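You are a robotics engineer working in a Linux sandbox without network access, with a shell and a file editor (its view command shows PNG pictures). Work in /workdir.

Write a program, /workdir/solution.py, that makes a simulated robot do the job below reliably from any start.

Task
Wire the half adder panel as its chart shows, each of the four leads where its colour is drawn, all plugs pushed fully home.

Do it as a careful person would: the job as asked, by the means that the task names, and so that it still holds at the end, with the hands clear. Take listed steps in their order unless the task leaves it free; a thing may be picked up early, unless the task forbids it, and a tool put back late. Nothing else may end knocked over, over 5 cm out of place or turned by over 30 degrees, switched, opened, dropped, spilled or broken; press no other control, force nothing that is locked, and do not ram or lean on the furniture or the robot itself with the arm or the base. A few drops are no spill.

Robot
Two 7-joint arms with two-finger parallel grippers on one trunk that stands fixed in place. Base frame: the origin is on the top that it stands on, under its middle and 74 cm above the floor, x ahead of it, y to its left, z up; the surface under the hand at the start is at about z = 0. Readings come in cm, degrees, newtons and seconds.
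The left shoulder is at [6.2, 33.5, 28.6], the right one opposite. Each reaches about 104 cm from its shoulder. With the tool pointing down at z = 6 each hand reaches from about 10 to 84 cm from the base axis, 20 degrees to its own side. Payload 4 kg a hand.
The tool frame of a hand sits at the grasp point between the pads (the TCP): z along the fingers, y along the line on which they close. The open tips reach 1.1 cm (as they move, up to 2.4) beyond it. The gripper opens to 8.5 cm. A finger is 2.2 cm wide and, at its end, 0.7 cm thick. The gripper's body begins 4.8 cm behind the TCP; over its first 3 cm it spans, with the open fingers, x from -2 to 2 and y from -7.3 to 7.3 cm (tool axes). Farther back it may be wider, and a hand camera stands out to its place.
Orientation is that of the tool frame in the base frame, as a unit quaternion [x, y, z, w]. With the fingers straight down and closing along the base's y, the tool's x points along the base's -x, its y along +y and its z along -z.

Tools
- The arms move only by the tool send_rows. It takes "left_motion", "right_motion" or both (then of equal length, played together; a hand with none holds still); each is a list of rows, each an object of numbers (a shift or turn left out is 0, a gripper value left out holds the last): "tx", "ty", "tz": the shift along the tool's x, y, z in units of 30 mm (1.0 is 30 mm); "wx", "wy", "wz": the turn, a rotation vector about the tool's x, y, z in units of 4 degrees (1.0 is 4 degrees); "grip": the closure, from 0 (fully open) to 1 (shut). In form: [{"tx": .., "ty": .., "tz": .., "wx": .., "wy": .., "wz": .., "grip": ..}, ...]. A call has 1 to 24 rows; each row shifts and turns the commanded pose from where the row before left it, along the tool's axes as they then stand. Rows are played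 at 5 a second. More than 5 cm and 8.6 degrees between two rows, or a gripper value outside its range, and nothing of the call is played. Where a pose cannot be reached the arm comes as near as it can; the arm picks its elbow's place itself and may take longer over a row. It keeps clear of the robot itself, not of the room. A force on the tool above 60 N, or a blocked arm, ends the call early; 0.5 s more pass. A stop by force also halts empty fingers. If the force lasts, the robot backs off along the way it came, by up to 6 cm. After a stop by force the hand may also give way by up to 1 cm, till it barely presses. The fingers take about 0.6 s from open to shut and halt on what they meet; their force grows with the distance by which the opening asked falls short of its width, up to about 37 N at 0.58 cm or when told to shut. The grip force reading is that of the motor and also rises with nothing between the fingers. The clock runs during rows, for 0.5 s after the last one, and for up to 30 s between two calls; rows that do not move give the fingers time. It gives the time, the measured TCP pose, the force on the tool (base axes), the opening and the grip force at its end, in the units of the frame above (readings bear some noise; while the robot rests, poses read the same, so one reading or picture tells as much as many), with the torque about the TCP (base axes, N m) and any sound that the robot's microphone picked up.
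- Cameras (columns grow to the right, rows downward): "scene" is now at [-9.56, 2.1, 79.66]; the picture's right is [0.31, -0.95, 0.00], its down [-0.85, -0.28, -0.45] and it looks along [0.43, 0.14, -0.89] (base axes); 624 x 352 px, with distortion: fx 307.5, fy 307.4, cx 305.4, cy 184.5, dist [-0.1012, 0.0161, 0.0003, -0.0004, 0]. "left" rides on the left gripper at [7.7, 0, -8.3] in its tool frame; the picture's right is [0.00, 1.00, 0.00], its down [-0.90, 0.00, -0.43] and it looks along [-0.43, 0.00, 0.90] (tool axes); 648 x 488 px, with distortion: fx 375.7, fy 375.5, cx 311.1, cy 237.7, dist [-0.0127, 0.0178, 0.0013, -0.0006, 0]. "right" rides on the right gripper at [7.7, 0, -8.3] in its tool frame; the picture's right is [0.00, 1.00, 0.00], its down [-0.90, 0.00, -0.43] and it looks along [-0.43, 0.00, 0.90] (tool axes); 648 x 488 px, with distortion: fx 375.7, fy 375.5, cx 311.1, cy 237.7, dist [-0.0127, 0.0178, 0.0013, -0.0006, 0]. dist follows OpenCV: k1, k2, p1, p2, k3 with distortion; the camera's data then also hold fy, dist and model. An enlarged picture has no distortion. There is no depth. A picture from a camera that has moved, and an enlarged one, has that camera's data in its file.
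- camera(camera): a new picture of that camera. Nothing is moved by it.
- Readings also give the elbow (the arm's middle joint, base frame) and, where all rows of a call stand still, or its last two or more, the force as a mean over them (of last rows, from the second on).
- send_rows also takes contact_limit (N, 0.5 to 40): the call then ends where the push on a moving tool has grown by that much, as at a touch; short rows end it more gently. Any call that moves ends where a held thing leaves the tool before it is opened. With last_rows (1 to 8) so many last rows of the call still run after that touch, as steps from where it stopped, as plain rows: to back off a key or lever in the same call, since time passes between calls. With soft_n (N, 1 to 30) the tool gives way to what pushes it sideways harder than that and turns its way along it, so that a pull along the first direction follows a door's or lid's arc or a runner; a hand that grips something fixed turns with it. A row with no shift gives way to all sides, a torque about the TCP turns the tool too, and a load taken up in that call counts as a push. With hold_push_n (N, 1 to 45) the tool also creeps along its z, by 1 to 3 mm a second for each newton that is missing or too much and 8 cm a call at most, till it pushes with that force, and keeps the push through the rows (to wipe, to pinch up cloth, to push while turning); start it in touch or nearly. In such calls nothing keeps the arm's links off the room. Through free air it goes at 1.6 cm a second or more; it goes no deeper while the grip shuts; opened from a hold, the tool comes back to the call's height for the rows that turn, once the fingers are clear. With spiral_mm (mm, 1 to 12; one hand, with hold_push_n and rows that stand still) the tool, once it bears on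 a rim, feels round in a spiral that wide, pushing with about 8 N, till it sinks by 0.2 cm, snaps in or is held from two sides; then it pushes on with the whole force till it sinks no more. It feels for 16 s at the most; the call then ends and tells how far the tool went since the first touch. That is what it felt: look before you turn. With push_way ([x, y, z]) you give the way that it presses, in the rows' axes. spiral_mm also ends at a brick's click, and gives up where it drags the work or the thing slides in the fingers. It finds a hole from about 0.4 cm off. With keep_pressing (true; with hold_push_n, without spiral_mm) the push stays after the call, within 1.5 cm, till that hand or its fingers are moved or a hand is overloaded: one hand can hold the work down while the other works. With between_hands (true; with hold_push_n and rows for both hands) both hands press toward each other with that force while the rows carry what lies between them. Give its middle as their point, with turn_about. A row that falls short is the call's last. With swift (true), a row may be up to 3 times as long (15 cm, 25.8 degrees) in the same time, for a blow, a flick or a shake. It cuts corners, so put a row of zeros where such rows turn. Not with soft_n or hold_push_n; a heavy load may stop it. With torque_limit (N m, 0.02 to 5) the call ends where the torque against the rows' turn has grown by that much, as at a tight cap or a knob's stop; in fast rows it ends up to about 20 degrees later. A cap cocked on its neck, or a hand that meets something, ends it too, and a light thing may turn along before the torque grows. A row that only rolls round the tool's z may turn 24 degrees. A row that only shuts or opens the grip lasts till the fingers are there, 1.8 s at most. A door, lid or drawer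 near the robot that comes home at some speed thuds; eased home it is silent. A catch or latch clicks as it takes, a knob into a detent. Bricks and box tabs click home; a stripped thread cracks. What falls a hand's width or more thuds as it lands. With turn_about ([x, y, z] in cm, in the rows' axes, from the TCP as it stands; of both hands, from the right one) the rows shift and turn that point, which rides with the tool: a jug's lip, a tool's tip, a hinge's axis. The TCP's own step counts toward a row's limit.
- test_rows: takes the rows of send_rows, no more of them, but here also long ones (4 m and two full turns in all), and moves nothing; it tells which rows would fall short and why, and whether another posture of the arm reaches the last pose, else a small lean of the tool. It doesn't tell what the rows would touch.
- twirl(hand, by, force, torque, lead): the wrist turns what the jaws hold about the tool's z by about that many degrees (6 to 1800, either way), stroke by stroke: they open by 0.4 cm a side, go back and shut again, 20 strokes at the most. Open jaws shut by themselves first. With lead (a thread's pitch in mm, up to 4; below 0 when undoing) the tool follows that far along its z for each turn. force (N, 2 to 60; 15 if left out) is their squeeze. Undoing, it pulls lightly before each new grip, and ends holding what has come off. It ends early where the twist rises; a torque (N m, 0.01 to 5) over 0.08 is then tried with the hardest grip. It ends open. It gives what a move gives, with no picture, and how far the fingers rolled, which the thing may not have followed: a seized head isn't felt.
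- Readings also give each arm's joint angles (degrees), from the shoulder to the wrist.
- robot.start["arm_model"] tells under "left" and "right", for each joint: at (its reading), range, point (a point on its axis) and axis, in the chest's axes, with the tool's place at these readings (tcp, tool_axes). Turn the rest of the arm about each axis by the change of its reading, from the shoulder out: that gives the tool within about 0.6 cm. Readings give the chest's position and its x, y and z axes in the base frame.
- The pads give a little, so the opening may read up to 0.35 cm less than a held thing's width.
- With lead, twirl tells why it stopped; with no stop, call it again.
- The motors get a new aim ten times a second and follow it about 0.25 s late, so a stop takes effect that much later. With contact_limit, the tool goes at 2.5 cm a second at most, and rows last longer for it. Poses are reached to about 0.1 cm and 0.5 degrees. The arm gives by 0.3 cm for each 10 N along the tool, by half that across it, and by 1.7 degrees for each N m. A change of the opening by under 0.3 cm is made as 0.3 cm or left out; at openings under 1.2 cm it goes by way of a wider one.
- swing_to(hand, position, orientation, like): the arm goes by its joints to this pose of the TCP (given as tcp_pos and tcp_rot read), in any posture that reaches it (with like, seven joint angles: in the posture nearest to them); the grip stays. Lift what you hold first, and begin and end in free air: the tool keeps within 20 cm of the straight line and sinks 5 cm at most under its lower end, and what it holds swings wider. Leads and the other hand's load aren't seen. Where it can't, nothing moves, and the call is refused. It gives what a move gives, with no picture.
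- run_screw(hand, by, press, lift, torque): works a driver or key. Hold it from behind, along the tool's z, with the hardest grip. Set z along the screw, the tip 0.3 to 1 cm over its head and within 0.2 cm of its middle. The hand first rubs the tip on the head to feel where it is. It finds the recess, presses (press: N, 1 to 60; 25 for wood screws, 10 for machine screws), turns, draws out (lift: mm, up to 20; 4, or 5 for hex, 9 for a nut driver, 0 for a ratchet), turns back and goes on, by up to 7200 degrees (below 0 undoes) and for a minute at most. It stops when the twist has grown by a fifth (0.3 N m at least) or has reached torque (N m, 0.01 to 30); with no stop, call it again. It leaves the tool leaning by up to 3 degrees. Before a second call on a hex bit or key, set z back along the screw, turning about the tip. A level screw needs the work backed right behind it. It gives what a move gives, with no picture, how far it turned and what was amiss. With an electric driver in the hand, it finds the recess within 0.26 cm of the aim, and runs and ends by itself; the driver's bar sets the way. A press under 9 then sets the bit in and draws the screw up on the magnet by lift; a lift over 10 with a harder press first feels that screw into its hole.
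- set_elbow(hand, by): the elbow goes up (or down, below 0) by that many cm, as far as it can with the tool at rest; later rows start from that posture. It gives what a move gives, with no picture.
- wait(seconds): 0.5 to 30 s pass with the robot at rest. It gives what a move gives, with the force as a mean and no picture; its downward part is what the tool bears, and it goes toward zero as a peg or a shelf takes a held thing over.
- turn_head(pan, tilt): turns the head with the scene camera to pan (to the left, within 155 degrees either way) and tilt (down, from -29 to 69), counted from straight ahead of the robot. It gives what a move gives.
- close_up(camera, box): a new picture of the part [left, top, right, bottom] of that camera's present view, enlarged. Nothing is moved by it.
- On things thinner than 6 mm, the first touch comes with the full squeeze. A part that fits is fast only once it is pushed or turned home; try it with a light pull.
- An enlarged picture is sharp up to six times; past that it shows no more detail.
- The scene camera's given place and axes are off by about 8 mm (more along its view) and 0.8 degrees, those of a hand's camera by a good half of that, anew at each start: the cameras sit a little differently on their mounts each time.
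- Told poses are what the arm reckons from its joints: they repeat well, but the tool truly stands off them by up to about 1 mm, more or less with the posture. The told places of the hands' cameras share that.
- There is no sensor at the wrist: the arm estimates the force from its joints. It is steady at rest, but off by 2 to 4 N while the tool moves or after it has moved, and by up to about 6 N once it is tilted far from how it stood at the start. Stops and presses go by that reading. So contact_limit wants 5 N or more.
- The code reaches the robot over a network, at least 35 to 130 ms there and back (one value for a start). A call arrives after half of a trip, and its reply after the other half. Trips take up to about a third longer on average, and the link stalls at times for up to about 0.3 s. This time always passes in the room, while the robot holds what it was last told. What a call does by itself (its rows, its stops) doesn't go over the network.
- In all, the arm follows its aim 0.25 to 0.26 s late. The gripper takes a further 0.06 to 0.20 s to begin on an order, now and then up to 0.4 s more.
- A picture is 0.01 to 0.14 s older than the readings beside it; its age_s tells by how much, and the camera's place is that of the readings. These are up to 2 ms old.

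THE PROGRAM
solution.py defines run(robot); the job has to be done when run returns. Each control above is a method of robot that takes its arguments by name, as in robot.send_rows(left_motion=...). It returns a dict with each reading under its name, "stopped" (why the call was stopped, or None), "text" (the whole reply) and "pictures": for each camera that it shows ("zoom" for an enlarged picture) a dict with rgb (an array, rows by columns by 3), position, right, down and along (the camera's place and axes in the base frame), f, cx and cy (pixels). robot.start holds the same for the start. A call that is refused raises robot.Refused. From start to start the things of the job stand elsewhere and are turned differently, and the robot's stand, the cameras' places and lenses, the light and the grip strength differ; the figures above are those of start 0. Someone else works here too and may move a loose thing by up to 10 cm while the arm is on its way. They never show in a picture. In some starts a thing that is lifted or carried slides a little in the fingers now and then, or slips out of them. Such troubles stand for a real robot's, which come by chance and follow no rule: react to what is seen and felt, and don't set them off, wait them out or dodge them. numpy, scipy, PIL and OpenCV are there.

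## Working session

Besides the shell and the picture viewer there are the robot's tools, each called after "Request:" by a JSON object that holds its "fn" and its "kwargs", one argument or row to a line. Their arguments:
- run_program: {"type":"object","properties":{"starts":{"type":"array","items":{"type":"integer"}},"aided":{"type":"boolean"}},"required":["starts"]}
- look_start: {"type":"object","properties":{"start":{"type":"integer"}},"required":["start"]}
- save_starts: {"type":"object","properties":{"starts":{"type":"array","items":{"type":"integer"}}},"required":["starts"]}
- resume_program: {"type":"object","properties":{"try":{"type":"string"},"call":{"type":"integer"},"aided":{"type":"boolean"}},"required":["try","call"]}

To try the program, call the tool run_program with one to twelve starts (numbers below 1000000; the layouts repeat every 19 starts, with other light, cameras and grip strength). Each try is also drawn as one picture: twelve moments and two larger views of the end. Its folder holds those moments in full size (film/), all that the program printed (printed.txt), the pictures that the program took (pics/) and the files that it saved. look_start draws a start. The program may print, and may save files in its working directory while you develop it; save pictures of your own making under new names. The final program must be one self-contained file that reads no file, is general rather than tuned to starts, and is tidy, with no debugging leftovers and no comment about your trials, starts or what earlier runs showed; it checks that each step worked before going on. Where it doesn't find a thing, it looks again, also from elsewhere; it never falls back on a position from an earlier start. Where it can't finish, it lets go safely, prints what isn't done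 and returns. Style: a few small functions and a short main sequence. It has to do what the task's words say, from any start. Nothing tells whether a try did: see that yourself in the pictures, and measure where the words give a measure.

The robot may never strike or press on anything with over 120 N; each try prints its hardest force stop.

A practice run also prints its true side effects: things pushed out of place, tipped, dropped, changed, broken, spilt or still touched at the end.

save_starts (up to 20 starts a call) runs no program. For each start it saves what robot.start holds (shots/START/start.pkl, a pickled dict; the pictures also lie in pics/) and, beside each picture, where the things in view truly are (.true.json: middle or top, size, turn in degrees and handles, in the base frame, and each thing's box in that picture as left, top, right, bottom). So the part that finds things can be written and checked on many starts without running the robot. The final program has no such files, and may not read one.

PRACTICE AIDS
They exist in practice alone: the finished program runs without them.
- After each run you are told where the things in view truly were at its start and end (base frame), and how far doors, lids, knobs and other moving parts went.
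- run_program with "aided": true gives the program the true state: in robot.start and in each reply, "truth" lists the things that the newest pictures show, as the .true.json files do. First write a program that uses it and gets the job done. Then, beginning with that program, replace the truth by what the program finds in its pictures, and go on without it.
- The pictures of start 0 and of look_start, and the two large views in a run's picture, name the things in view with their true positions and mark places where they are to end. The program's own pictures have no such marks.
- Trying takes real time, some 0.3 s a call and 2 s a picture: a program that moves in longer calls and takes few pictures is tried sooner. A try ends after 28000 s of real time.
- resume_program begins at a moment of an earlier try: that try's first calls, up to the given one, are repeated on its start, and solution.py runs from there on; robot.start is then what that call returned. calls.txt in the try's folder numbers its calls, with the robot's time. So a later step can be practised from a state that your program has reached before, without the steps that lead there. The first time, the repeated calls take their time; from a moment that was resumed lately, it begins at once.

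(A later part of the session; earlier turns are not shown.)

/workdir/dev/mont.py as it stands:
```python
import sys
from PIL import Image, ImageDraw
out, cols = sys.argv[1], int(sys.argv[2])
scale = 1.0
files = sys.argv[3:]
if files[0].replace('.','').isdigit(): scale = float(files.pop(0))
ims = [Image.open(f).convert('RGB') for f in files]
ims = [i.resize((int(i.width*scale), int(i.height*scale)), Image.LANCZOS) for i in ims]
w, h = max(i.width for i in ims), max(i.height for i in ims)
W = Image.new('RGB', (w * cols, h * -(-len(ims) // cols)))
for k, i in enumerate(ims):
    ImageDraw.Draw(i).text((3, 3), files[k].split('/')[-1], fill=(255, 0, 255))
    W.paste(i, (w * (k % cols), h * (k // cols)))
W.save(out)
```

Request:
{"fn": "run_program", "kwargs": {
  "starts": [88,89,90,91,92,93,94,95,96,97,98,99],
  "aided": false
}}

```text
start 88: the program ran to its end; ended at 4102 s after 2364 calls; force stops 0; side effects: none; picture: runs/046_start88/film.png
truly, at the start (base frame, cm): red patch lead middle [32.1, -9.5, 0.3]; red banana plug middle [23.6, -2.7, 0.6], turned -118.0 degrees; red banana plug middle [21.7, -6.2, 0.6], turned -118.0 degrees; yellow patch lead middle [45.7, 29.4, 0.3]; yellow banana plug middle [34.9, 28.8, 0.6], turned -76.0 degrees; yellow banana plug middle [35.7, 24.9, 0.6], turned -76.0 degrees; blue patch lead middle [22.1, 22.5, 0.3]; blue banana plug middle [13.0, 23.5, 0.6], turned -112.0 degrees; blue banana plug middle [11.5, 19.8, 0.6], turned -112.0 degrees; green patch lead middle [41.7, -21.7, 0.3]; green banana plug middle [32.7, -16.7, 0.6], turned -120.0 degrees; green banana plug middle [30.7, -20.2, 0.6], turned -120.0 degrees; half adder chart middle [61.7, 14.5, 13.3], turned -91.0 degrees; iron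 core middle [43.5, -29.0, 3.5], turned -85.0 degrees
truly, at the end (base frame, cm): red patch lead middle [40.1, 15.9, 5.2]; red banana plug middle [37.9, 17.2, 4.5], turned -91.0 degrees; red banana plug middle [37.9, 8.8, 4.5], turned -116.0 degrees; yellow patch lead middle [36.9, 10.0, 9.5]; yellow banana plug middle [34.7, 17.2, 4.5], turned -74.0 degrees; yellow banana plug middle [30.3, 8.8, 4.5], turned 109.0 degrees; blue patch lead middle [37.9, 12.7, 6.6]; blue banana plug middle [30.4, 17.2, 4.5], turned -86.0 degrees; blue banana plug middle [34.7, 8.8, 4.5], turned 165.0 degrees; green patch lead middle [27.9, 8.8, 8.4]; green banana plug middle [27.1, 8.8, 4.5], turned -14.0 degrees; green banana plug middle [27.1, 17.2, 4.5], turned 89.0 degrees
AND upper: no yellow plug was found that can be plugged in
AND upper: no yellow plug was found that can be plugged in
AND upper: no yellow plug was found that can be plugged in
AND upper: no yellow plug was found that can be plugged in
All eight plugs are home.

start 89: the program ran to its end; ended at 1998 s after 1184 calls; force stops 0; side effects: none; picture: runs/046_start89/film.png
truly, at the start (base frame, cm): red patch lead middle [45.1, -5.2, 0.3]; red banana plug middle [34.0, -4.5, 0.6], turned -74.0 degrees; red banana plug middle [35.1, -8.4, 0.6], turned -74.0 degrees; yellow patch lead middle [27.2, 24.6, 0.3]; yellow banana plug middle [18.6, 29.4, 0.6], turned -125.0 degrees; yellow banana plug middle [16.3, 26.1, 0.6], turned -125.0 degrees; blue patch lead middle [37.9, 34.7, 0.3]; blue banana plug middle [27.2, 35.1, 0.6], turned -83.0 degrees; blue banana plug middle [27.7, 31.2, 0.6], turned -83.0 degrees; green patch lead middle [41.0, -21.2, 0.3]; green banana plug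 middle [32.3, -15.6, 0.6], turned -125.0 degrees; green banana plug middle [30.1, -18.8, 0.6], turned -125.0 degrees; half adder chart middle [55.8, 19.0, 13.3], turned -85.0 degrees; iron core middle [43.5, -29.0, 3.5], turned -85.0 degrees; blue coil middle [27.0, -30.4, 2.3], turned -95.0 degrees; thumb nut middle [35.5, -33.0, 0.8], turned 90.0 degrees
truly, at the end (base frame, cm): red patch lead middle [40.7, 12.6, 5.1]; red banana plug middle [37.9, 17.2, 4.5], turned -37.0 degrees; red banana plug middle [37.9, 8.8, 4.5], turned 31.0 degrees; yellow patch lead middle [35.7, 11.7, 7.0]; yellow banana plug middle [30.3, 8.8, 4.5], turned 154.0 degrees; yellow banana plug middle [34.7, 17.2, 4.5], turned -15.0 degrees; blue patch lead middle [37.8, 16.3, 7.6]; blue banana plug middle [30.3, 17.2, 4.5], turned -122.0 degrees; blue banana plug middle [34.7, 8.8, 4.5], turned -90.0 degrees; green patch lead middle [31.6, 15.7, 7.5]; green banana plug middle [27.1, 8.8, 4.5], turned -105.0 degrees; green banana plug middle [27.1, 17.2, 4.5], turned -45.0 degrees
AND upper: the plug has slipped from the fingers
XOR lower: the fingers did not close on a plug in the socket
All eight plugs are home.

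start 90: the program ran to its end; ended at 1335 s after 778 calls; force stops 0; side effects: none; picture: runs/046_start90/film.png
truly, at the start (base frame, cm): red patch lead middle [25.7, -2.4, 0.3]; red banana plug middle [17.4, 5.0, 0.6], turned -110.0 degrees; red banana plug middle [16.0, 1.3, 0.6], turned -110.0 degrees; yellow patch lead middle [29.8, 29.9, 0.3]; yellow banana plug middle [19.0, 29.3, 0.6], turned -76.0 degrees; yellow banana plug middle [19.9, 25.4, 0.6], turned -76.0 degrees; blue patch lead middle [36.9, 37.6, 0.3]; blue banana plug middle [26.1, 38.8, 0.6], turned -86.0 degrees; blue banana plug middle [26.3, 34.8, 0.6], turned -86.0 degrees; green patch lead middle [33.0, -13.4, 0.3]; green banana plug middle [23.1, -8.7, 0.6], turned -105.0 degrees; green banana plug middle [22.1, -12.5, 0.6], turned -105.0 degrees; half adder chart middle [59.8, 12.3, 13.3], turned -92.0 degrees; iron core middle [43.5, -29.0, 3.5], turned -85.0 degrees; blue coil middle [27.0, -30.4, 2.3], turned -95.0 degrees
truly, at the end (base frame, cm): red patch lead middle [42.6, 11.0, 9.4]; red banana plug middle [37.9, 17.2, 4.5], turned 135.0 degrees; red banana plug middle [37.9, 8.8, 4.5], turned -119.0 degrees; yellow patch lead middle [28.2, 14.2, 6.0]; yellow banana plug middle [30.3, 8.8, 4.5], turned -165.0 degrees; yellow banana plug middle [34.7, 17.2, 4.5], turned -13.0 degrees; blue patch lead middle [29.2, 14.5, 6.2]; blue banana plug middle [30.3, 17.2, 4.5], turned -164.0 degrees; blue banana plug middle [34.7, 8.8, 4.5], turned -14.0 degrees; green patch lead middle [32.2, 13.3, 7.4]; green banana plug middle [27.1, 8.8, 4.5], turned -14.0 degrees; green banana plug middle [27.1, 17.2, 4.5], turned 39.0 degrees
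All eight plugs are home.

start 91: the program ran to its end; ended at 1688 s after 1049 calls; force stops 0; side effects: none; picture: runs/046_start91/film.png
truly, at the start (base frame, cm): red patch lead middle [30.9, 2.3, 0.3]; red banana plug middle [20.8, 6.3, 0.6], turned -101.0 degrees; red banana plug middle [20.0, 2.3, 0.6], turned -101.0 degrees; yellow patch lead middle [46.9, 38.0, 0.3]; yellow banana plug middle [37.8, 40.6, 0.6], turned -90.0 degrees; yellow banana plug middle [37.8, 36.6, 0.6], turned -90.0 degrees; blue patch lead middle [30.4, 41.9, 0.3]; blue banana plug middle [19.7, 39.9, 0.6], turned -69.0 degrees; blue banana plug middle [21.1, 36.2, 0.6], turned -69.0 degrees; green patch lead middle [39.2, -2.8, 0.3]; green banana plug middle [28.3, -2.7, 0.6], turned -80.0 degrees; green banana plug middle [29.0, -6.7, 0.6], turned -80.0 degrees; iron core middle [43.5, -19.0, 3.5], turned -85.0 degrees; half adder chart middle [60.7, 23.0, 13.3], turned -90.0 degrees; blue coil middle [27.0, -20.4, 2.3], turned -95.0 degrees; thumb nut middle [35.5, -23.0, 0.8], turned 90.0 degrees
truly, at the end (base frame, cm): red patch lead middle [39.5, 26.4, 6.0]; red banana plug middle [37.9, 27.2, 4.5], turned 136.0 degrees; red banana plug middle [37.9, 18.8, 4.5], turned -90.0 degrees; yellow patch lead middle [36.2, 26.1, 9.2]; yellow banana plug middle [34.7, 27.2, 4.5], turned -26.0 degrees; yellow banana plug middle [30.3, 18.8, 4.5], turned -42.0 degrees; blue patch lead middle [36.5, 27.4, 8.3]; blue banana plug middle [30.3, 27.2, 4.5], turned -60.0 degrees; blue banana plug middle [34.7, 18.8, 4.5], turned -14.0 degrees; green patch lead middle [23.6, 25.8, 5.3]; green banana plug middle [27.1, 18.8, 4.5], turned -14.0 degrees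; green banana plug middle [27.1, 27.2, 4.5], turned 77.0 degrees
A upper: the plug does not go home
All eight plugs are home.

start 92: the program ran to its end; ended at 1356 s after 806 calls; force stops 0; side effects: none; picture: runs/046_start92/film.png
truly, at the start (base frame, cm): red patch lead middle [27.7, -11.2, 0.3]; red banana plug middle [19.1, -4.6, 0.6], turned -116.0 degrees; red banana plug middle [17.3, -7.9, 0.6], turned -118.0 degrees; yellow patch lead middle [32.7, 29.4, 0.3]; yellow banana plug middle [22.0, 27.7, 0.6], turned -71.0 degrees; yellow banana plug middle [23.3, 23.9, 0.6], turned -71.0 degrees; blue patch lead middle [24.9, 34.9, 0.3]; blue banana plug middle [14.1, 36.0, 0.6], turned -85.0 degrees; blue banana plug middle [14.4, 32.0, 0.6], turned -85.0 degrees; green patch lead middle [23.2, -2.1, 0.3]; green banana plug middle [13.0, 1.9, 0.6], turned -101.0 degrees; green banana plug middle [12.3, -2.0, 0.6], turned -100.0 degrees; half adder chart middle [55.0, 11.8, 13.3], turned -91.0 degrees; iron core middle [43.5, -29.0, 3.5], turned -85.0 degrees; thumb nut middle [35.5, -33.0, 0.8], turned 90.0 degrees; blue coil middle [27.0, -30.4, 2.3], turned -95.0 degrees
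truly, at the end (base frame, cm): red patch lead middle [43.4, 12.4, 9.8]; red banana plug middle [37.9, 8.8, 4.5], turned -106.0 degrees; red banana plug middle [37.9, 17.2, 4.5], turned -2.0 degrees; yellow patch lead middle [28.0, 14.3, 6.6]; yellow banana plug middle [34.7, 17.2, 4.5], turned -29.0 degrees; yellow banana plug middle [30.3, 8.8, 4.5], turned -15.0 degrees; blue patch lead middle [35.5, 17.5, 7.0]; blue banana plug middle [30.3, 17.2, 4.5], turned -74.0 degrees; blue banana plug middle [34.7, 8.8, 4.5], turned -15.0 degrees; green patch lead middle [28.4, 10.2, 6.8]; green banana plug middle [27.1, 17.2, 4.5], turned 135.0 degrees; green banana plug middle [27.1, 8.8, 4.5], turned -15.0 degrees
All eight plugs are home.

start 93: the program ran to its end; ended at 1589 s after 960 calls; force stops 0; side effects: none; picture: runs/046_start93/film.png
truly, at the start (base frame, cm): red patch lead middle [25.7, 8.2, 4.6]; red banana plug middle [16.4, 8.3, 0.6], turned -80.0 degrees; red banana plug middle [17.1, 4.4, 0.6], turned -80.0 degrees; yellow patch lead middle [30.5, 30.5, 0.3]; yellow banana plug middle [19.8, 28.8, 0.6], turned -70.0 degrees; yellow banana plug middle [21.1, 25.0, 0.6], turned -70.0 degrees; blue patch lead middle [25.8, 36.0, 0.3]; blue banana plug middle [15.0, 36.8, 0.6], turned -84.0 degrees; blue banana plug middle [15.4, 32.8, 0.6], turned -84.0 degrees; green patch lead middle [43.6, -9.0, 0.3]; green banana plug middle [33.3, -12.7, 0.6], turned -60.0 degrees; green banana plug middle [35.3, -16.2, 0.6], turned -60.0 degrees; half adder chart middle [62.5, 12.2, 13.3], turned -92.0 degrees; iron core middle [43.5, -29.0, 3.5], turned -85.0 degrees; blue coil middle [27.0, -30.4, 2.3], turned -95.0 degrees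; thumb nut middle [35.5, -33.0, 0.8], turned 90.0 degrees
truly, at the end (base frame, cm): red patch lead middle [33.9, 12.9, 5.6]; red banana plug middle [37.9, 8.8, 4.5], turned -149.0 degrees; red banana plug middle [37.9, 17.2, 4.5], turned -110.0 degrees; yellow patch lead middle [28.0, 14.2, 6.2]; yellow banana plug middle [30.3, 8.8, 4.5], turned -165.0 degrees; yellow banana plug middle [34.7, 17.2, 4.5], turned -13.0 degrees; blue patch lead middle [38.1, 13.7, 9.5]; blue banana plug middle [30.3, 17.2, 4.5], turned -57.0 degrees; blue banana plug middle [34.7, 8.8, 4.5], turned 136.0 degrees; green patch lead middle [33.0, 13.2, 6.6]; green banana plug middle [27.1, 8.8, 4.6], turned -14.0 degrees; green banana plug middle [27.1, 17.2, 4.6], turned -7.0 degrees
XOR lower: the plug did not come up with the hand
XOR lower: the plug has slipped from the fingers
All eight plugs are home.

start 94: the program ran to its end; ended at 1746 s after 1038 calls; force stops 0; side effects: none; picture: runs/046_start94/film.png
truly, at the start (base frame, cm): red patch lead middle [19.2, 17.8, 0.3]; red banana plug middle [11.4, 25.6, 0.6], turned -119.0 degrees; red banana plug middle [9.5, 22.1, 0.6], turned -119.0 degrees; yellow patch lead middle [39.9, 47.4, 2.3]; yellow banana plug middle [29.8, 50.2, 0.6], turned -84.0 degrees; yellow banana plug middle [30.2, 46.3, 0.6], turned -84.0 degrees; blue patch lead middle [28.2, 50.6, 0.3]; green patch lead middle [30.8, 0.1, 0.3]; green banana plug middle [20.7, 4.2, 0.6], turned -102.0 degrees; green banana plug middle [19.9, 0.3, 0.6], turned -102.0 degrees; half adder chart middle [53.1, 36.8, 13.3], turned -82.0 degrees; iron core middle [38.5, -9.0, 3.5], turned -85.0 degrees; thumb nut middle [30.5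, -13.0, 0.8], turned 90.0 degrees; blue coil middle [22.0, -10.4, 2.3], turned -95.0 degrees; transformer leaflet middle [57.9, -27.0, 13.3], turned -90.0 degrees; clamp bar middle [42.5, -27.0, 0.6], turned -88.0 degrees
truly, at the end (base frame, cm): red patch lead middle [36.1, 33.6, 4.8]; red banana plug middle [32.9, 37.2, 4.5], turned 170.0 degrees; red banana plug middle [32.9, 28.8, 4.5], turned -28.0 degrees; yellow patch lead middle [25.2, 33.1, 6.4]; yellow banana plug middle [29.7, 37.2, 4.5], turned -15.0 degrees; yellow banana plug middle [25.3, 28.8, 4.5], turned 132.0 degrees; blue patch lead middle [29.0, 36.9, 7.0]; blue banana plug middle [29.7, 28.8, 4.5], turned -15.0 degrees; blue banana plug middle [25.3, 37.2, 4.5], turned 120.0 degrees; green patch lead middle [28.0, 33.8, 8.1]; green banana plug middle [22.1, 28.8, 4.5], turned -14.0 degrees; green banana plug middle [22.1, 37.2, 4.5], turned 56.0 degrees
B upper: the right arm has no clear way
B upper: the right arm has no clear way
B upper: the right arm has no clear way
B upper: the right arm has no clear way
All eight plugs are home.

start 95: the program ran to its end; ended at 1502 s after 865 calls; force stops 0; side effects: none; picture: runs/046_start95/film.png
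truly, at the start (base frame, cm): red patch lead middle [45.6, -5.8, 0.3]; red banana plug middle [36.5, -3.2, 0.6], turned -100.0 degrees; red banana plug middle [35.7, -7.1, 0.6], turned -100.0 degrees; yellow patch lead middle [25.9, 24.9, 0.3]; yellow banana plug middle [15.3, 22.6, 0.6], turned -67.0 degrees; yellow banana plug middle [16.8, 18.8, 0.6], turned -67.0 degrees; blue patch lead middle [35.7, 28.8, 0.4]; blue banana plug middle [25.8, 34.2, 0.6], turned -107.0 degrees; blue banana plug middle [24.9, 29.1, 0.6], turned -107.0 degrees; green patch lead middle [26.2, -6.9, 0.3]; green banana plug middle [16.8, -1.4, 0.6], turned -110.0 degrees; green banana plug middle [15.4, -5.2, 0.6], turned -110.0 degrees; half adder chart middle [61.7, 10.3, 13.3], turned -95.0 degrees; iron core middle [43.5, -29.0, 3.5], turned -85.0 degrees; blue coil middle [27.0, -30.4, 2.3], turned -95.0 degrees; thumb nut middle [35.5, -33.0, 0.8], turned 90.0 degrees
truly, at the end (base frame, cm): red patch lead middle [38.4, 15.4, 6.9]; red banana plug middle [37.9, 17.2, 4.5], turned 48.0 degrees; red banana plug middle [37.9, 8.8, 4.5], turned 29.0 degrees; yellow patch lead middle [31.1, 17.6, 7.0]; yellow banana plug middle [30.3, 8.8, 4.5], turned -154.0 degrees; yellow banana plug middle [34.7, 17.2, 4.5], turned -90.0 degrees; blue patch lead middle [38.5, 14.5, 8.7]; blue banana plug middle [30.3, 17.2, 4.5], turned -45.0 degrees; blue banana plug middle [34.7, 8.8, 4.5], turned -150.0 degrees; green patch lead middle [32.2, 14.6, 8.6]; green banana plug middle [27.1, 17.2, 4.5], turned -134.0 degrees; green banana plug middle [27.1, 8.8, 4.5], turned -105.0 degrees
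All eight plugs are home.

start 96: the program ran to its end; ended at 1546 s after 974 calls; force stops 0; side effects: none; picture: runs/046_start96/film.png
truly, at the start (base frame, cm): red patch lead middle [28.5, -3.7, 0.3]; red banana plug middle [17.6, -3.6, 0.6], turned -80.0 degrees; red banana plug middle [18.3, -7.5, 0.6], turned -80.0 degrees; yellow patch lead middle [27.1, 22.8, 0.3]; yellow banana plug middle [17.1, 21.9, 0.6], turned -84.0 degrees; yellow banana plug middle [17.5, 18.0, 0.6], turned -84.0 degrees; blue patch lead middle [24.7, 27.3, 0.3]; blue banana plug middle [15.7, 30.2, 0.6], turned -120.0 degrees; blue banana plug middle [13.7, 26.8, 0.6], turned -120.0 degrees; green patch lead middle [40.6, -18.8, 0.3]; green banana plug middle [29.9, -16.7, 0.6], turned -90.0 degrees; green banana plug middle [29.8, -20.7, 0.6], turned -90.0 degrees; half adder chart middle [56.5, 15.4, 13.3], turned -95.0 degrees; iron core middle [43.5, -29.0, 3.5], turned -85.0 degrees; blue coil middle [27.0, -30.4, 2.3], turned -95.0 degrees
truly, at the end (base frame, cm): red patch lead middle [42.9, 12.4, 7.5]; red banana plug middle [37.9, 17.2, 4.5], turned 138.0 degrees; red banana plug middle [37.9, 8.8, 4.5], turned -118.0 degrees; yellow patch lead middle [32.1, 15.7, 6.8]; yellow banana plug middle [34.7, 17.2, 4.5], turned -89.0 degrees; yellow banana plug middle [30.3, 8.8, 4.5], turned -105.0 degrees; blue patch lead middle [37.6, 14.5, 9.2]; blue banana plug middle [34.7, 8.8, 4.5], turned -105.0 degrees; blue banana plug middle [30.3, 17.2, 4.5], turned 0.0 degrees; green patch lead middle [30.2, 17.1, 6.8]; green banana plug middle [27.1, 8.8, 4.5], turned -29.0 degrees; green banana plug middle [27.1, 17.2, 4.5], turned -26.0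 degrees
AND upper: the plug did not come up with the hand
AND upper: the plug did not come up with the hand
B lower: the plug did not come up with the hand
All eight plugs are home.

start 97: the program ran to its end; ended at 1469 s after 894 calls; force stops 0; side effects: none; picture: runs/046_start97/film.png
truly, at the start (base frame, cm): red patch lead middle [44.4, 9.0, 0.3]; red banana plug middle [34.5, 10.3, 0.6], turned -93.0 degrees; red banana plug middle [34.3, 6.3, 0.6], turned -93.0 degrees; yellow patch lead middle [26.8, 34.8, 3.0]; yellow banana plug middle [18.2, 39.9, 0.6], turned -113.0 degrees; yellow banana plug middle [16.6, 36.2, 0.6], turned -113.0 degrees; blue patch lead middle [34.9, 44.0, 0.3]; blue banana plug middle [27.1, 51.5, 0.6], turned -123.0 degrees; blue banana plug middle [24.9, 48.2, 0.6], turned -123.0 degrees; green patch lead middle [31.2, 2.7, 0.3]; green banana plug middle [20.2, 2.8, 0.6], turned -75.0 degrees; green banana plug middle [21.2, -1.1, 0.6], turned -75.0 degrees; half adder chart middle [60.2, 26.2, 13.3], turned -92.0 degrees; iron core middle [43.5, -14.0, 3.5], turned -85.0 degrees; thumb nut middle [35.5, -18.0, 0.8], turned 90.0 degrees; blue coil middle [27.0, -15.4, 2.3], turned -95.0 degrees
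truly, at the end (base frame, cm): red patch lead middle [41.8, 28.5, 8.4]; red banana plug middle [37.9, 23.8, 4.5], turned 150.0 degrees; red banana plug middle [37.9, 32.2, 4.5], turned 180.0 degrees; yellow patch lead middle [30.5, 26.3, 6.4]; yellow banana plug middle [34.7, 32.2, 4.5], turned -14.0 degrees; yellow banana plug middle [30.3, 23.8, 4.5], turned -75.0 degrees; blue patch lead middle [29.5, 27.1, 6.0]; blue banana plug middle [30.3, 32.2, 4.5], turned -179.0 degrees; blue banana plug middle [34.7, 23.8, 4.5], turned -13.0 degrees; green patch lead middle [31.7, 29.2, 6.4]; green banana plug middle [27.1, 23.8, 4.5], turned -59.0 degrees; green banana plug middle [27.1, 32.2, 4.5], turned 45.0 degrees
AND upper: the right arm was stopped: stopped (right hand): the held thing left the tool; the commanded pose is now the measured one
All eight plugs are home.

start 98: the program ran to its end; ended at 1401 s after 855 calls; force stops 0; side effects: none; picture: runs/046_start98/film.png
truly, at the start (base frame, cm): red patch lead middle [26.5, 2.2, 2.8]; red banana plug middle [16.2, 2.7, 0.6], turned -79.0 degrees; red banana plug middle [17.0, -1.2, 0.6], turned -79.0 degrees; yellow patch lead middle [26.5, 23.8, 0.4]; yellow banana plug middle [16.3, 25.1, 0.6], turned -98.0 degrees; yellow banana plug middle [15.8, 21.2, 0.6], turned -98.0 degrees; blue patch lead middle [25.4, 27.8, 0.3]; blue banana plug middle [16.5, 34.0, 0.6], turned -114.0 degrees; blue banana plug middle [14.8, 30.4, 0.6], turned -114.0 degrees; green patch lead middle [35.2, -5.4, 0.3]; green banana plug middle [24.6, -7.9, 0.6], turned -66.0 degrees; green banana plug middle [26.2, -11.6, 0.6], turned -66.0 degrees; half adder chart middle [58.5, 16.1, 13.3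], turned -80.0 degrees; iron core middle [43.5, -29.0, 3.5], turned -85.0 degrees; blue coil middle [27.0, -30.4, 2.3], turned -95.0 degrees; thumb nut middle [35.5, -33.0, 0.8], turned 90.0 degrees
truly, at the end (base frame, cm): red patch lead middle [42.3, 11.5, 11.6]; red banana plug middle [37.9, 8.8, 4.5], turned -119.0 degrees; red banana plug middle [37.9, 17.2, 4.5], turned -45.0 degrees; yellow patch lead middle [32.8, 14.7, 6.4]; yellow banana plug middle [34.7, 17.2, 4.5], turned -89.0 degrees; yellow banana plug middle [30.3, 8.8, 4.5], turned -73.0 degrees; blue patch lead middle [38.0, 15.7, 10.3]; blue banana plug middle [30.3, 17.2, 4.5], turned -88.0 degrees; blue banana plug middle [34.7, 8.8, 4.5], turned -105.0 degrees; green patch lead middle [32.4, 13.4, 7.9]; green banana plug middle [27.1, 8.8, 4.5], turned -105.0 degrees; green banana plug middle [27.1, 17.2, 4.5], turned 2.0 degrees
All eight plugs are home.

start 99: the program ran to its end; ended at 1345 s after 816 calls; force stops 0; side effects: none; picture: runs/046_start99/film.png
truly, at the start (base frame, cm): red patch lead middle [27.4, -2.3, 0.3]; red banana plug middle [16.7, 0.3, 0.6], turned -90.0 degrees; red banana plug middle [16.7, -3.7, 0.6], turned -90.0 degrees; yellow patch lead middle [24.5, 24.0, 0.3]; yellow banana plug middle [13.9, 24.8, 0.6], turned -89.0 degrees; yellow banana plug middle [13.9, 20.8, 0.6], turned -89.0 degrees; blue patch lead middle [31.9, 30.5, 0.3]; blue banana plug middle [21.1, 31.9, 0.6], turned -87.0 degrees; blue banana plug middle [21.3, 27.9, 0.6], turned -87.0 degrees; green patch lead middle [42.2, -12.6, 0.3]; green banana plug middle [31.6, -15.5, 0.6], turned -60.0 degrees; green banana plug middle [33.6, -18.9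, 0.6], turned -60.0 degrees; half adder chart middle [55.8, 12.8, 13.3], turned -89.0 degrees; iron core middle [43.5, -29.0, 3.5], turned -85.0 degrees; blue coil middle [27.0, -30.4, 2.3], turned -95.0 degrees; thumb nut middle [35.5, -33.0, 0.8], turned 90.0 degrees
truly, at the end (base frame, cm): red patch lead middle [37.3, 9.6, 6.3]; red banana plug middle [37.9, 17.2, 4.5], turned 102.0 degrees; red banana plug middle [37.9, 8.8, 4.5], turned -120.0 degrees; yellow patch lead middle [31.7, 17.0, 6.8]; yellow banana plug middle [34.7, 17.2, 4.5], turned -89.0 degrees; yellow banana plug middle [30.3, 8.8, 4.5], turned -61.0 degrees; blue patch lead middle [27.8, 13.0, 5.6]; blue banana plug middle [30.3, 17.2, 4.5], turned -163.0 degrees; blue banana plug middle [34.7, 8.8, 4.5], turned -14.0 degrees; green patch lead middle [32.5, 14.5, 7.6]; green banana plug middle [27.1, 8.8, 4.5], turned -15.0 degrees; green banana plug middle [27.1, 17.2, 4.5], turned 43.0 degrees
All eight plugs are home.
```

View /workdir/runs/046_start93/film.png

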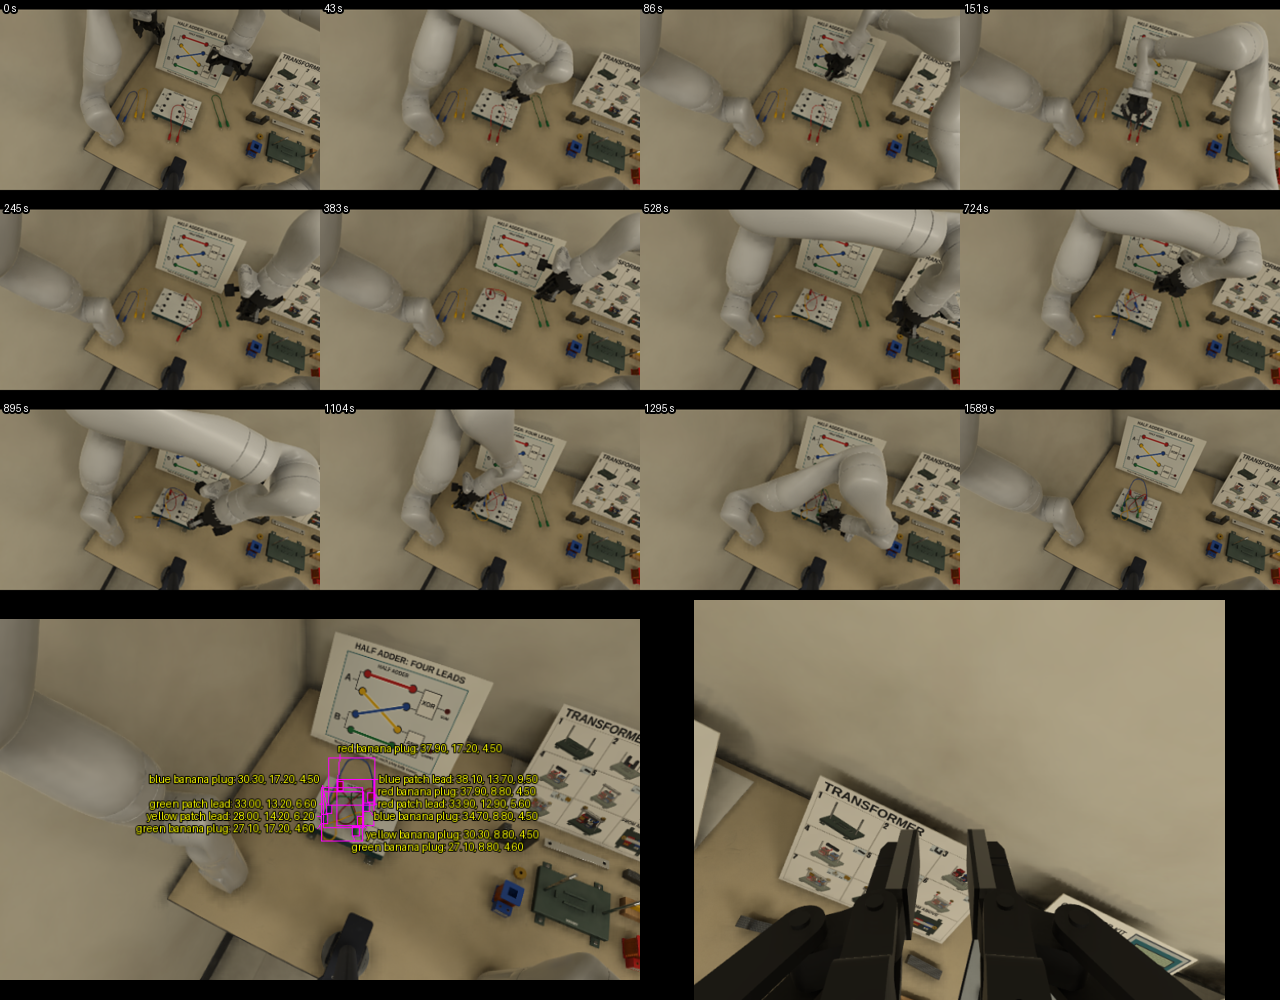

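View /workdir/runs/046_start88/film.png

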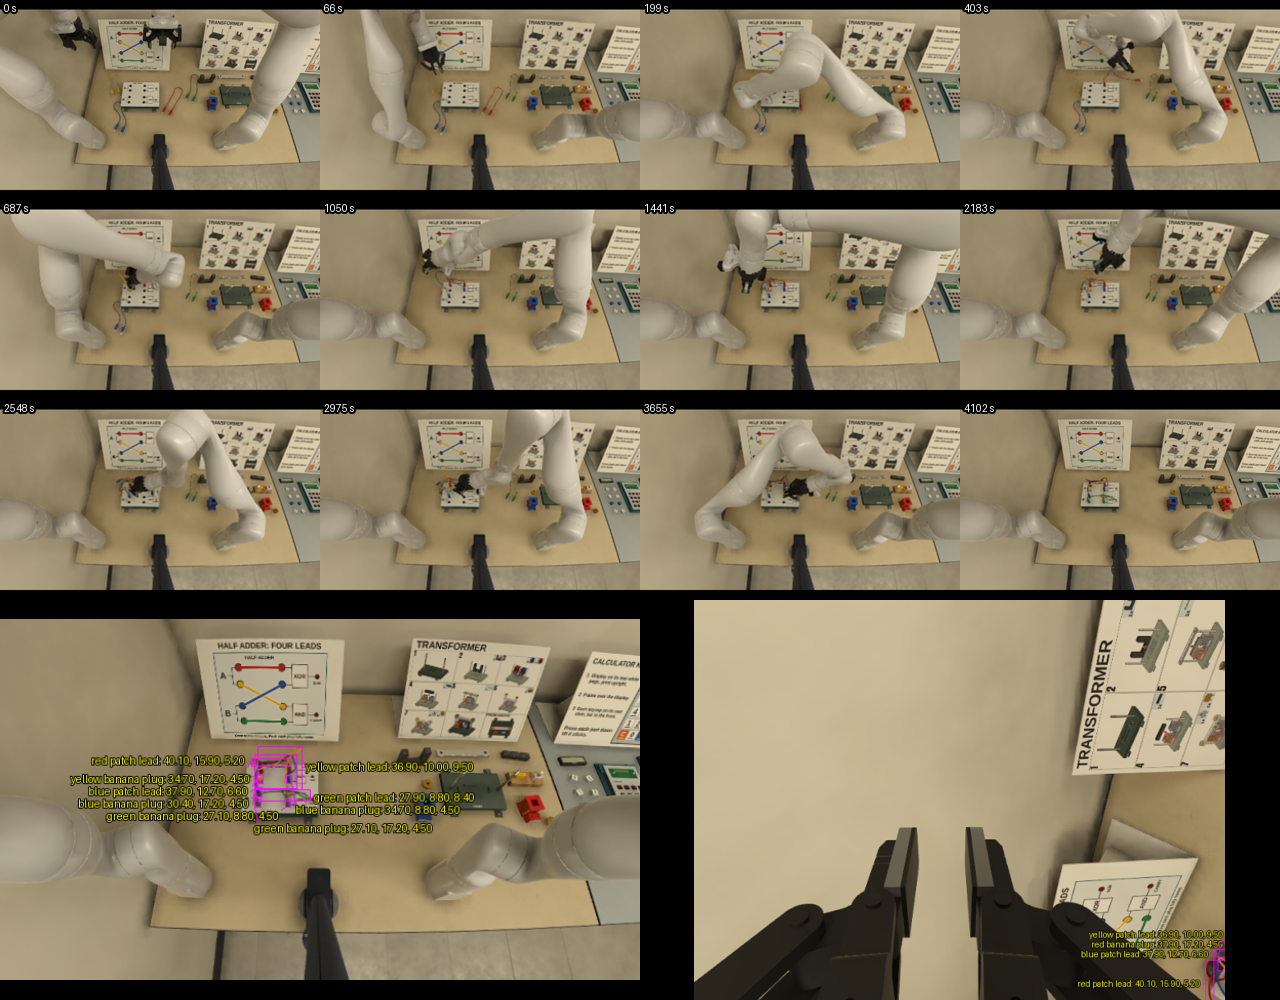

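```bash
cd /workdir; cp solution.py solution_v10_final.py.txt; ls runs/046_start93 runs/046_start93/pics | head -20; ls runs/046_start93/pics | wc -l; ls runs/046_start93/pics | tail -30; tail -5 runs/046_start93/calls.txt
```

```text
runs/046_start93:
calls.txt
film
film.png
pics
printed.txt
solution.py

runs/046_start93/pics:
000_left.json
000_left.png
000_right.json
000_right.png
000_scene.json
000_scene.png
001_scene.json
001_scene.png
016_scene.json
016_scene.png
025_zoom.json
392
892_zoom.json
892_zoom.png
896_zoom.json
896_zoom.png
899_zoom.json
899_zoom.png
903_zoom.json
903_zoom.png
913_zoom.json
913_zoom.png
915_zoom.json
915_zoom.png
918_zoom.json
918_zoom.png
921_zoom.json
921_zoom.png
933_zoom.json
933_zoom.png
938_zoom.json
938_zoom.png
951_zoom.json
951_zoom.png
957_zoom.json
957_zoom.png
960_zoom.json
960_zoom.png
963_zoom.json
963_zoom.png
977_zoom.json
977_zoom.png
956 1577.8 s wait
957 1577.9 s close_up
958 1585.1 s swing_to
959 1587.1 s swing_to
960 1589.1 s swing_to
```

```bash
cd /workdir; d=runs/046_start93/pics; ls $d/*.png | sort -t/ -k4 -n | tail -22 | xargs -n1 basename | tr '\n' ' '; python dev/mont.py pics/m.png 3 0.8 $d/921_zoom.png $d/938_zoom.png $d/951_zoom.png $d/957_zoom.png $d/960_zoom.png $d/963_zoom.png; sed -n 895,960p runs/046_start93/calls.txt | awk '{printf "%s %s %s | ", $1,$2,$4}'; cat $d/957_zoom.json
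```

```text
883_zoom.png 886_zoom.png 889_zoom.png 892_zoom.png 896_zoom.png 899_zoom.png 903_zoom.png 913_zoom.png 915_zoom.png 918_zoom.png 921_zoom.png 933_zoom.png 938_zoom.png 951_zoom.png 957_zoom.png 960_zoom.png 963_zoom.png 977_zoom.png 1007_zoom.png 1013_zoom.png 1016_zoom.png 1019_zoom.png 895 1455.5 wait | 896 1455.6 close_up | 897 1456.8 send_rows | 898 1457.9 wait | 899 1458.0 close_up | 900 1459.2 send_rows | 901 1460.3 wait | 902 1460.4 close_up | 903 1469.3 swing_to | 904 1474.8 send_rows | 905 1477.0 send_rows | 906 1477.8 send_rows | 907 1479.0 send_rows | 908 1481.8 send_rows | 909 1484.5 send_rows | 910 1487.3 send_rows | 911 1488.3 send_rows | 912 1489.7 send_rows | 913 1491.2 send_rows | 914 1492.7 send_rows | 915 1493.7 wait | 916 1493.8 close_up | 917 1495.1 send_rows | 918 1497.3 send_rows | 919 1501.0 send_rows | 920 1504.2 send_rows | 921 1506.2 send_rows | 922 1508.3 send_rows | 923 1510.3 send_rows | 924 1512.3 send_rows | 925 1514.3 send_rows | 926 1516.3 send_rows | 927 1518.3 send_rows | 928 1524.6 send_rows | 929 1527.6 swing_to | 930 1529.3 swing_to | 931 1534.8 send_rows | 932 1537.0 send_rows | 933 1537.8 send_rows | 934 1538.7 send_rows | 935 1541.5 send_rows | 936 1544.3 send_rows | 937 1547.1 send_rows | 938 1549.9 send_rows | 939 1552.7 send_rows | 940 1555.5 send_rows | 941 1557.1 send_rows | 942 1558.1 send_rows | 943 1560.0 send_rows | 944 1561.1 wait | 945 1561.2 close_up | 946 1562.5 send_rows | 947 1564.7 send_rows | 948 1569.8 send_rows | 949 1571.9 swing_to | 950 1573.0 wait | 951 1573.1 close_up | 952 1574.3 send_rows | 953 1575.4 wait | 954 1575.5 close_up | 955 1576.7 send_rows | 956 1577.8 wait | 957 1577.9 close_up | 958 1585.1 swing_to | 959 1587.1 swing_to | 960 1589.1 swing_to | {"position": [23.24, -2.53, 26.33],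 "right": [-0.8569, 0.5155, 0.0009], "down": [0.3033, 0.5026, 0.8095], "along": [0.4168, 0.694, -0.5871], "f": 893.1, "cx": 328.5, "cy": 472.6, "age_s": 0.113}
```

View /workdir/pics/m.png

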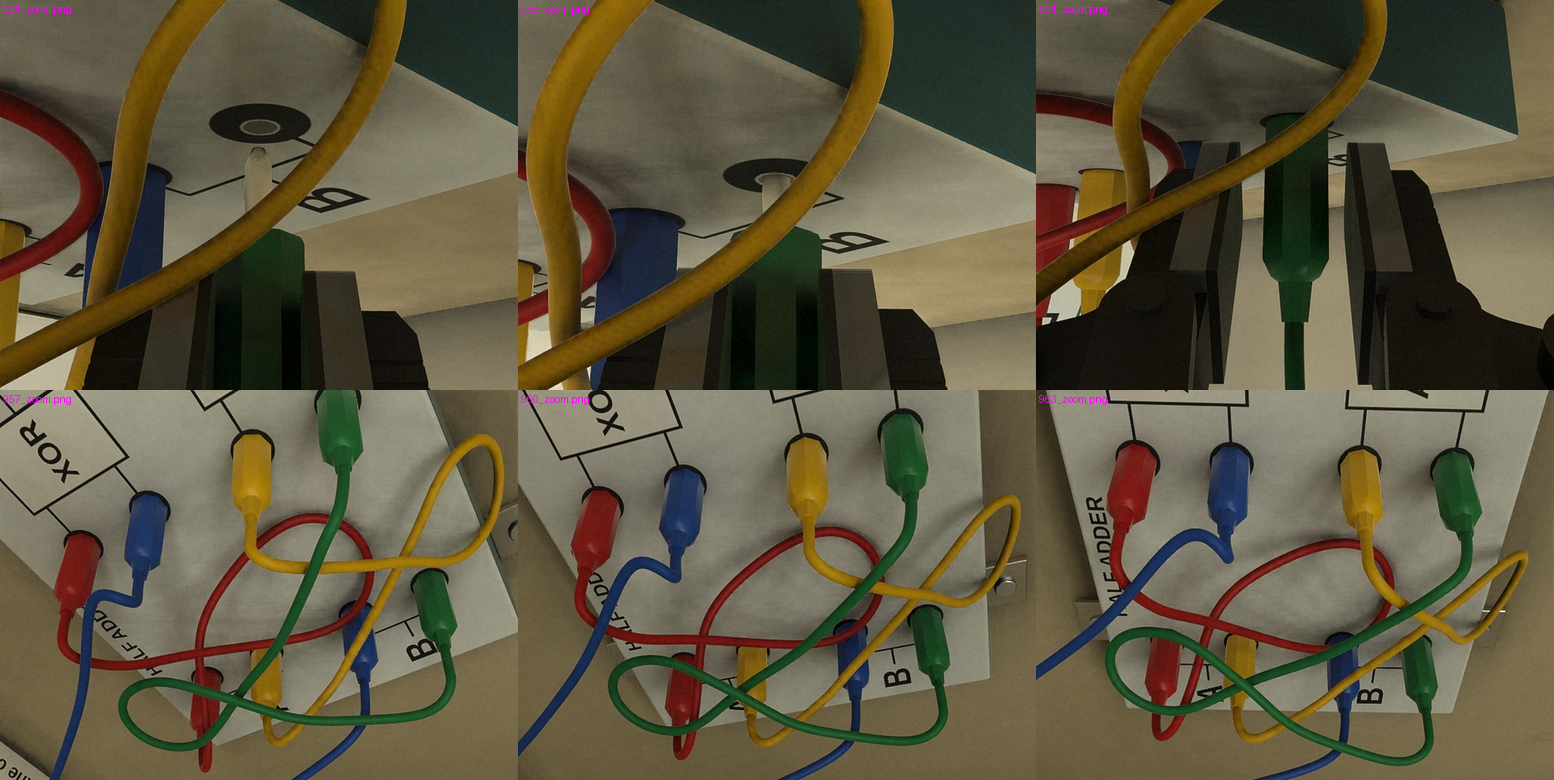

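```bash
cd /workdir && cmp solution.py solution_v10_final.py.txt && echo same && wc -l solution.py && ls && ls runs | tail -15
```

```text
same
1481 solution.py
build.sh
dev
pics
runs
shots
solution.py
solution_v10_final.py.txt
src
src_v1
src_v10
src_v2
src_v3
src_v4
src_v5
src_v6
src_v7
src_v8
src_v9
start0
044_start56
044_start75
045_start21
046_start88
046_start89
046_start90
046_start91
046_start92
046_start93
046_start94
046_start95
046_start96
046_start97
046_start98
046_start99
```

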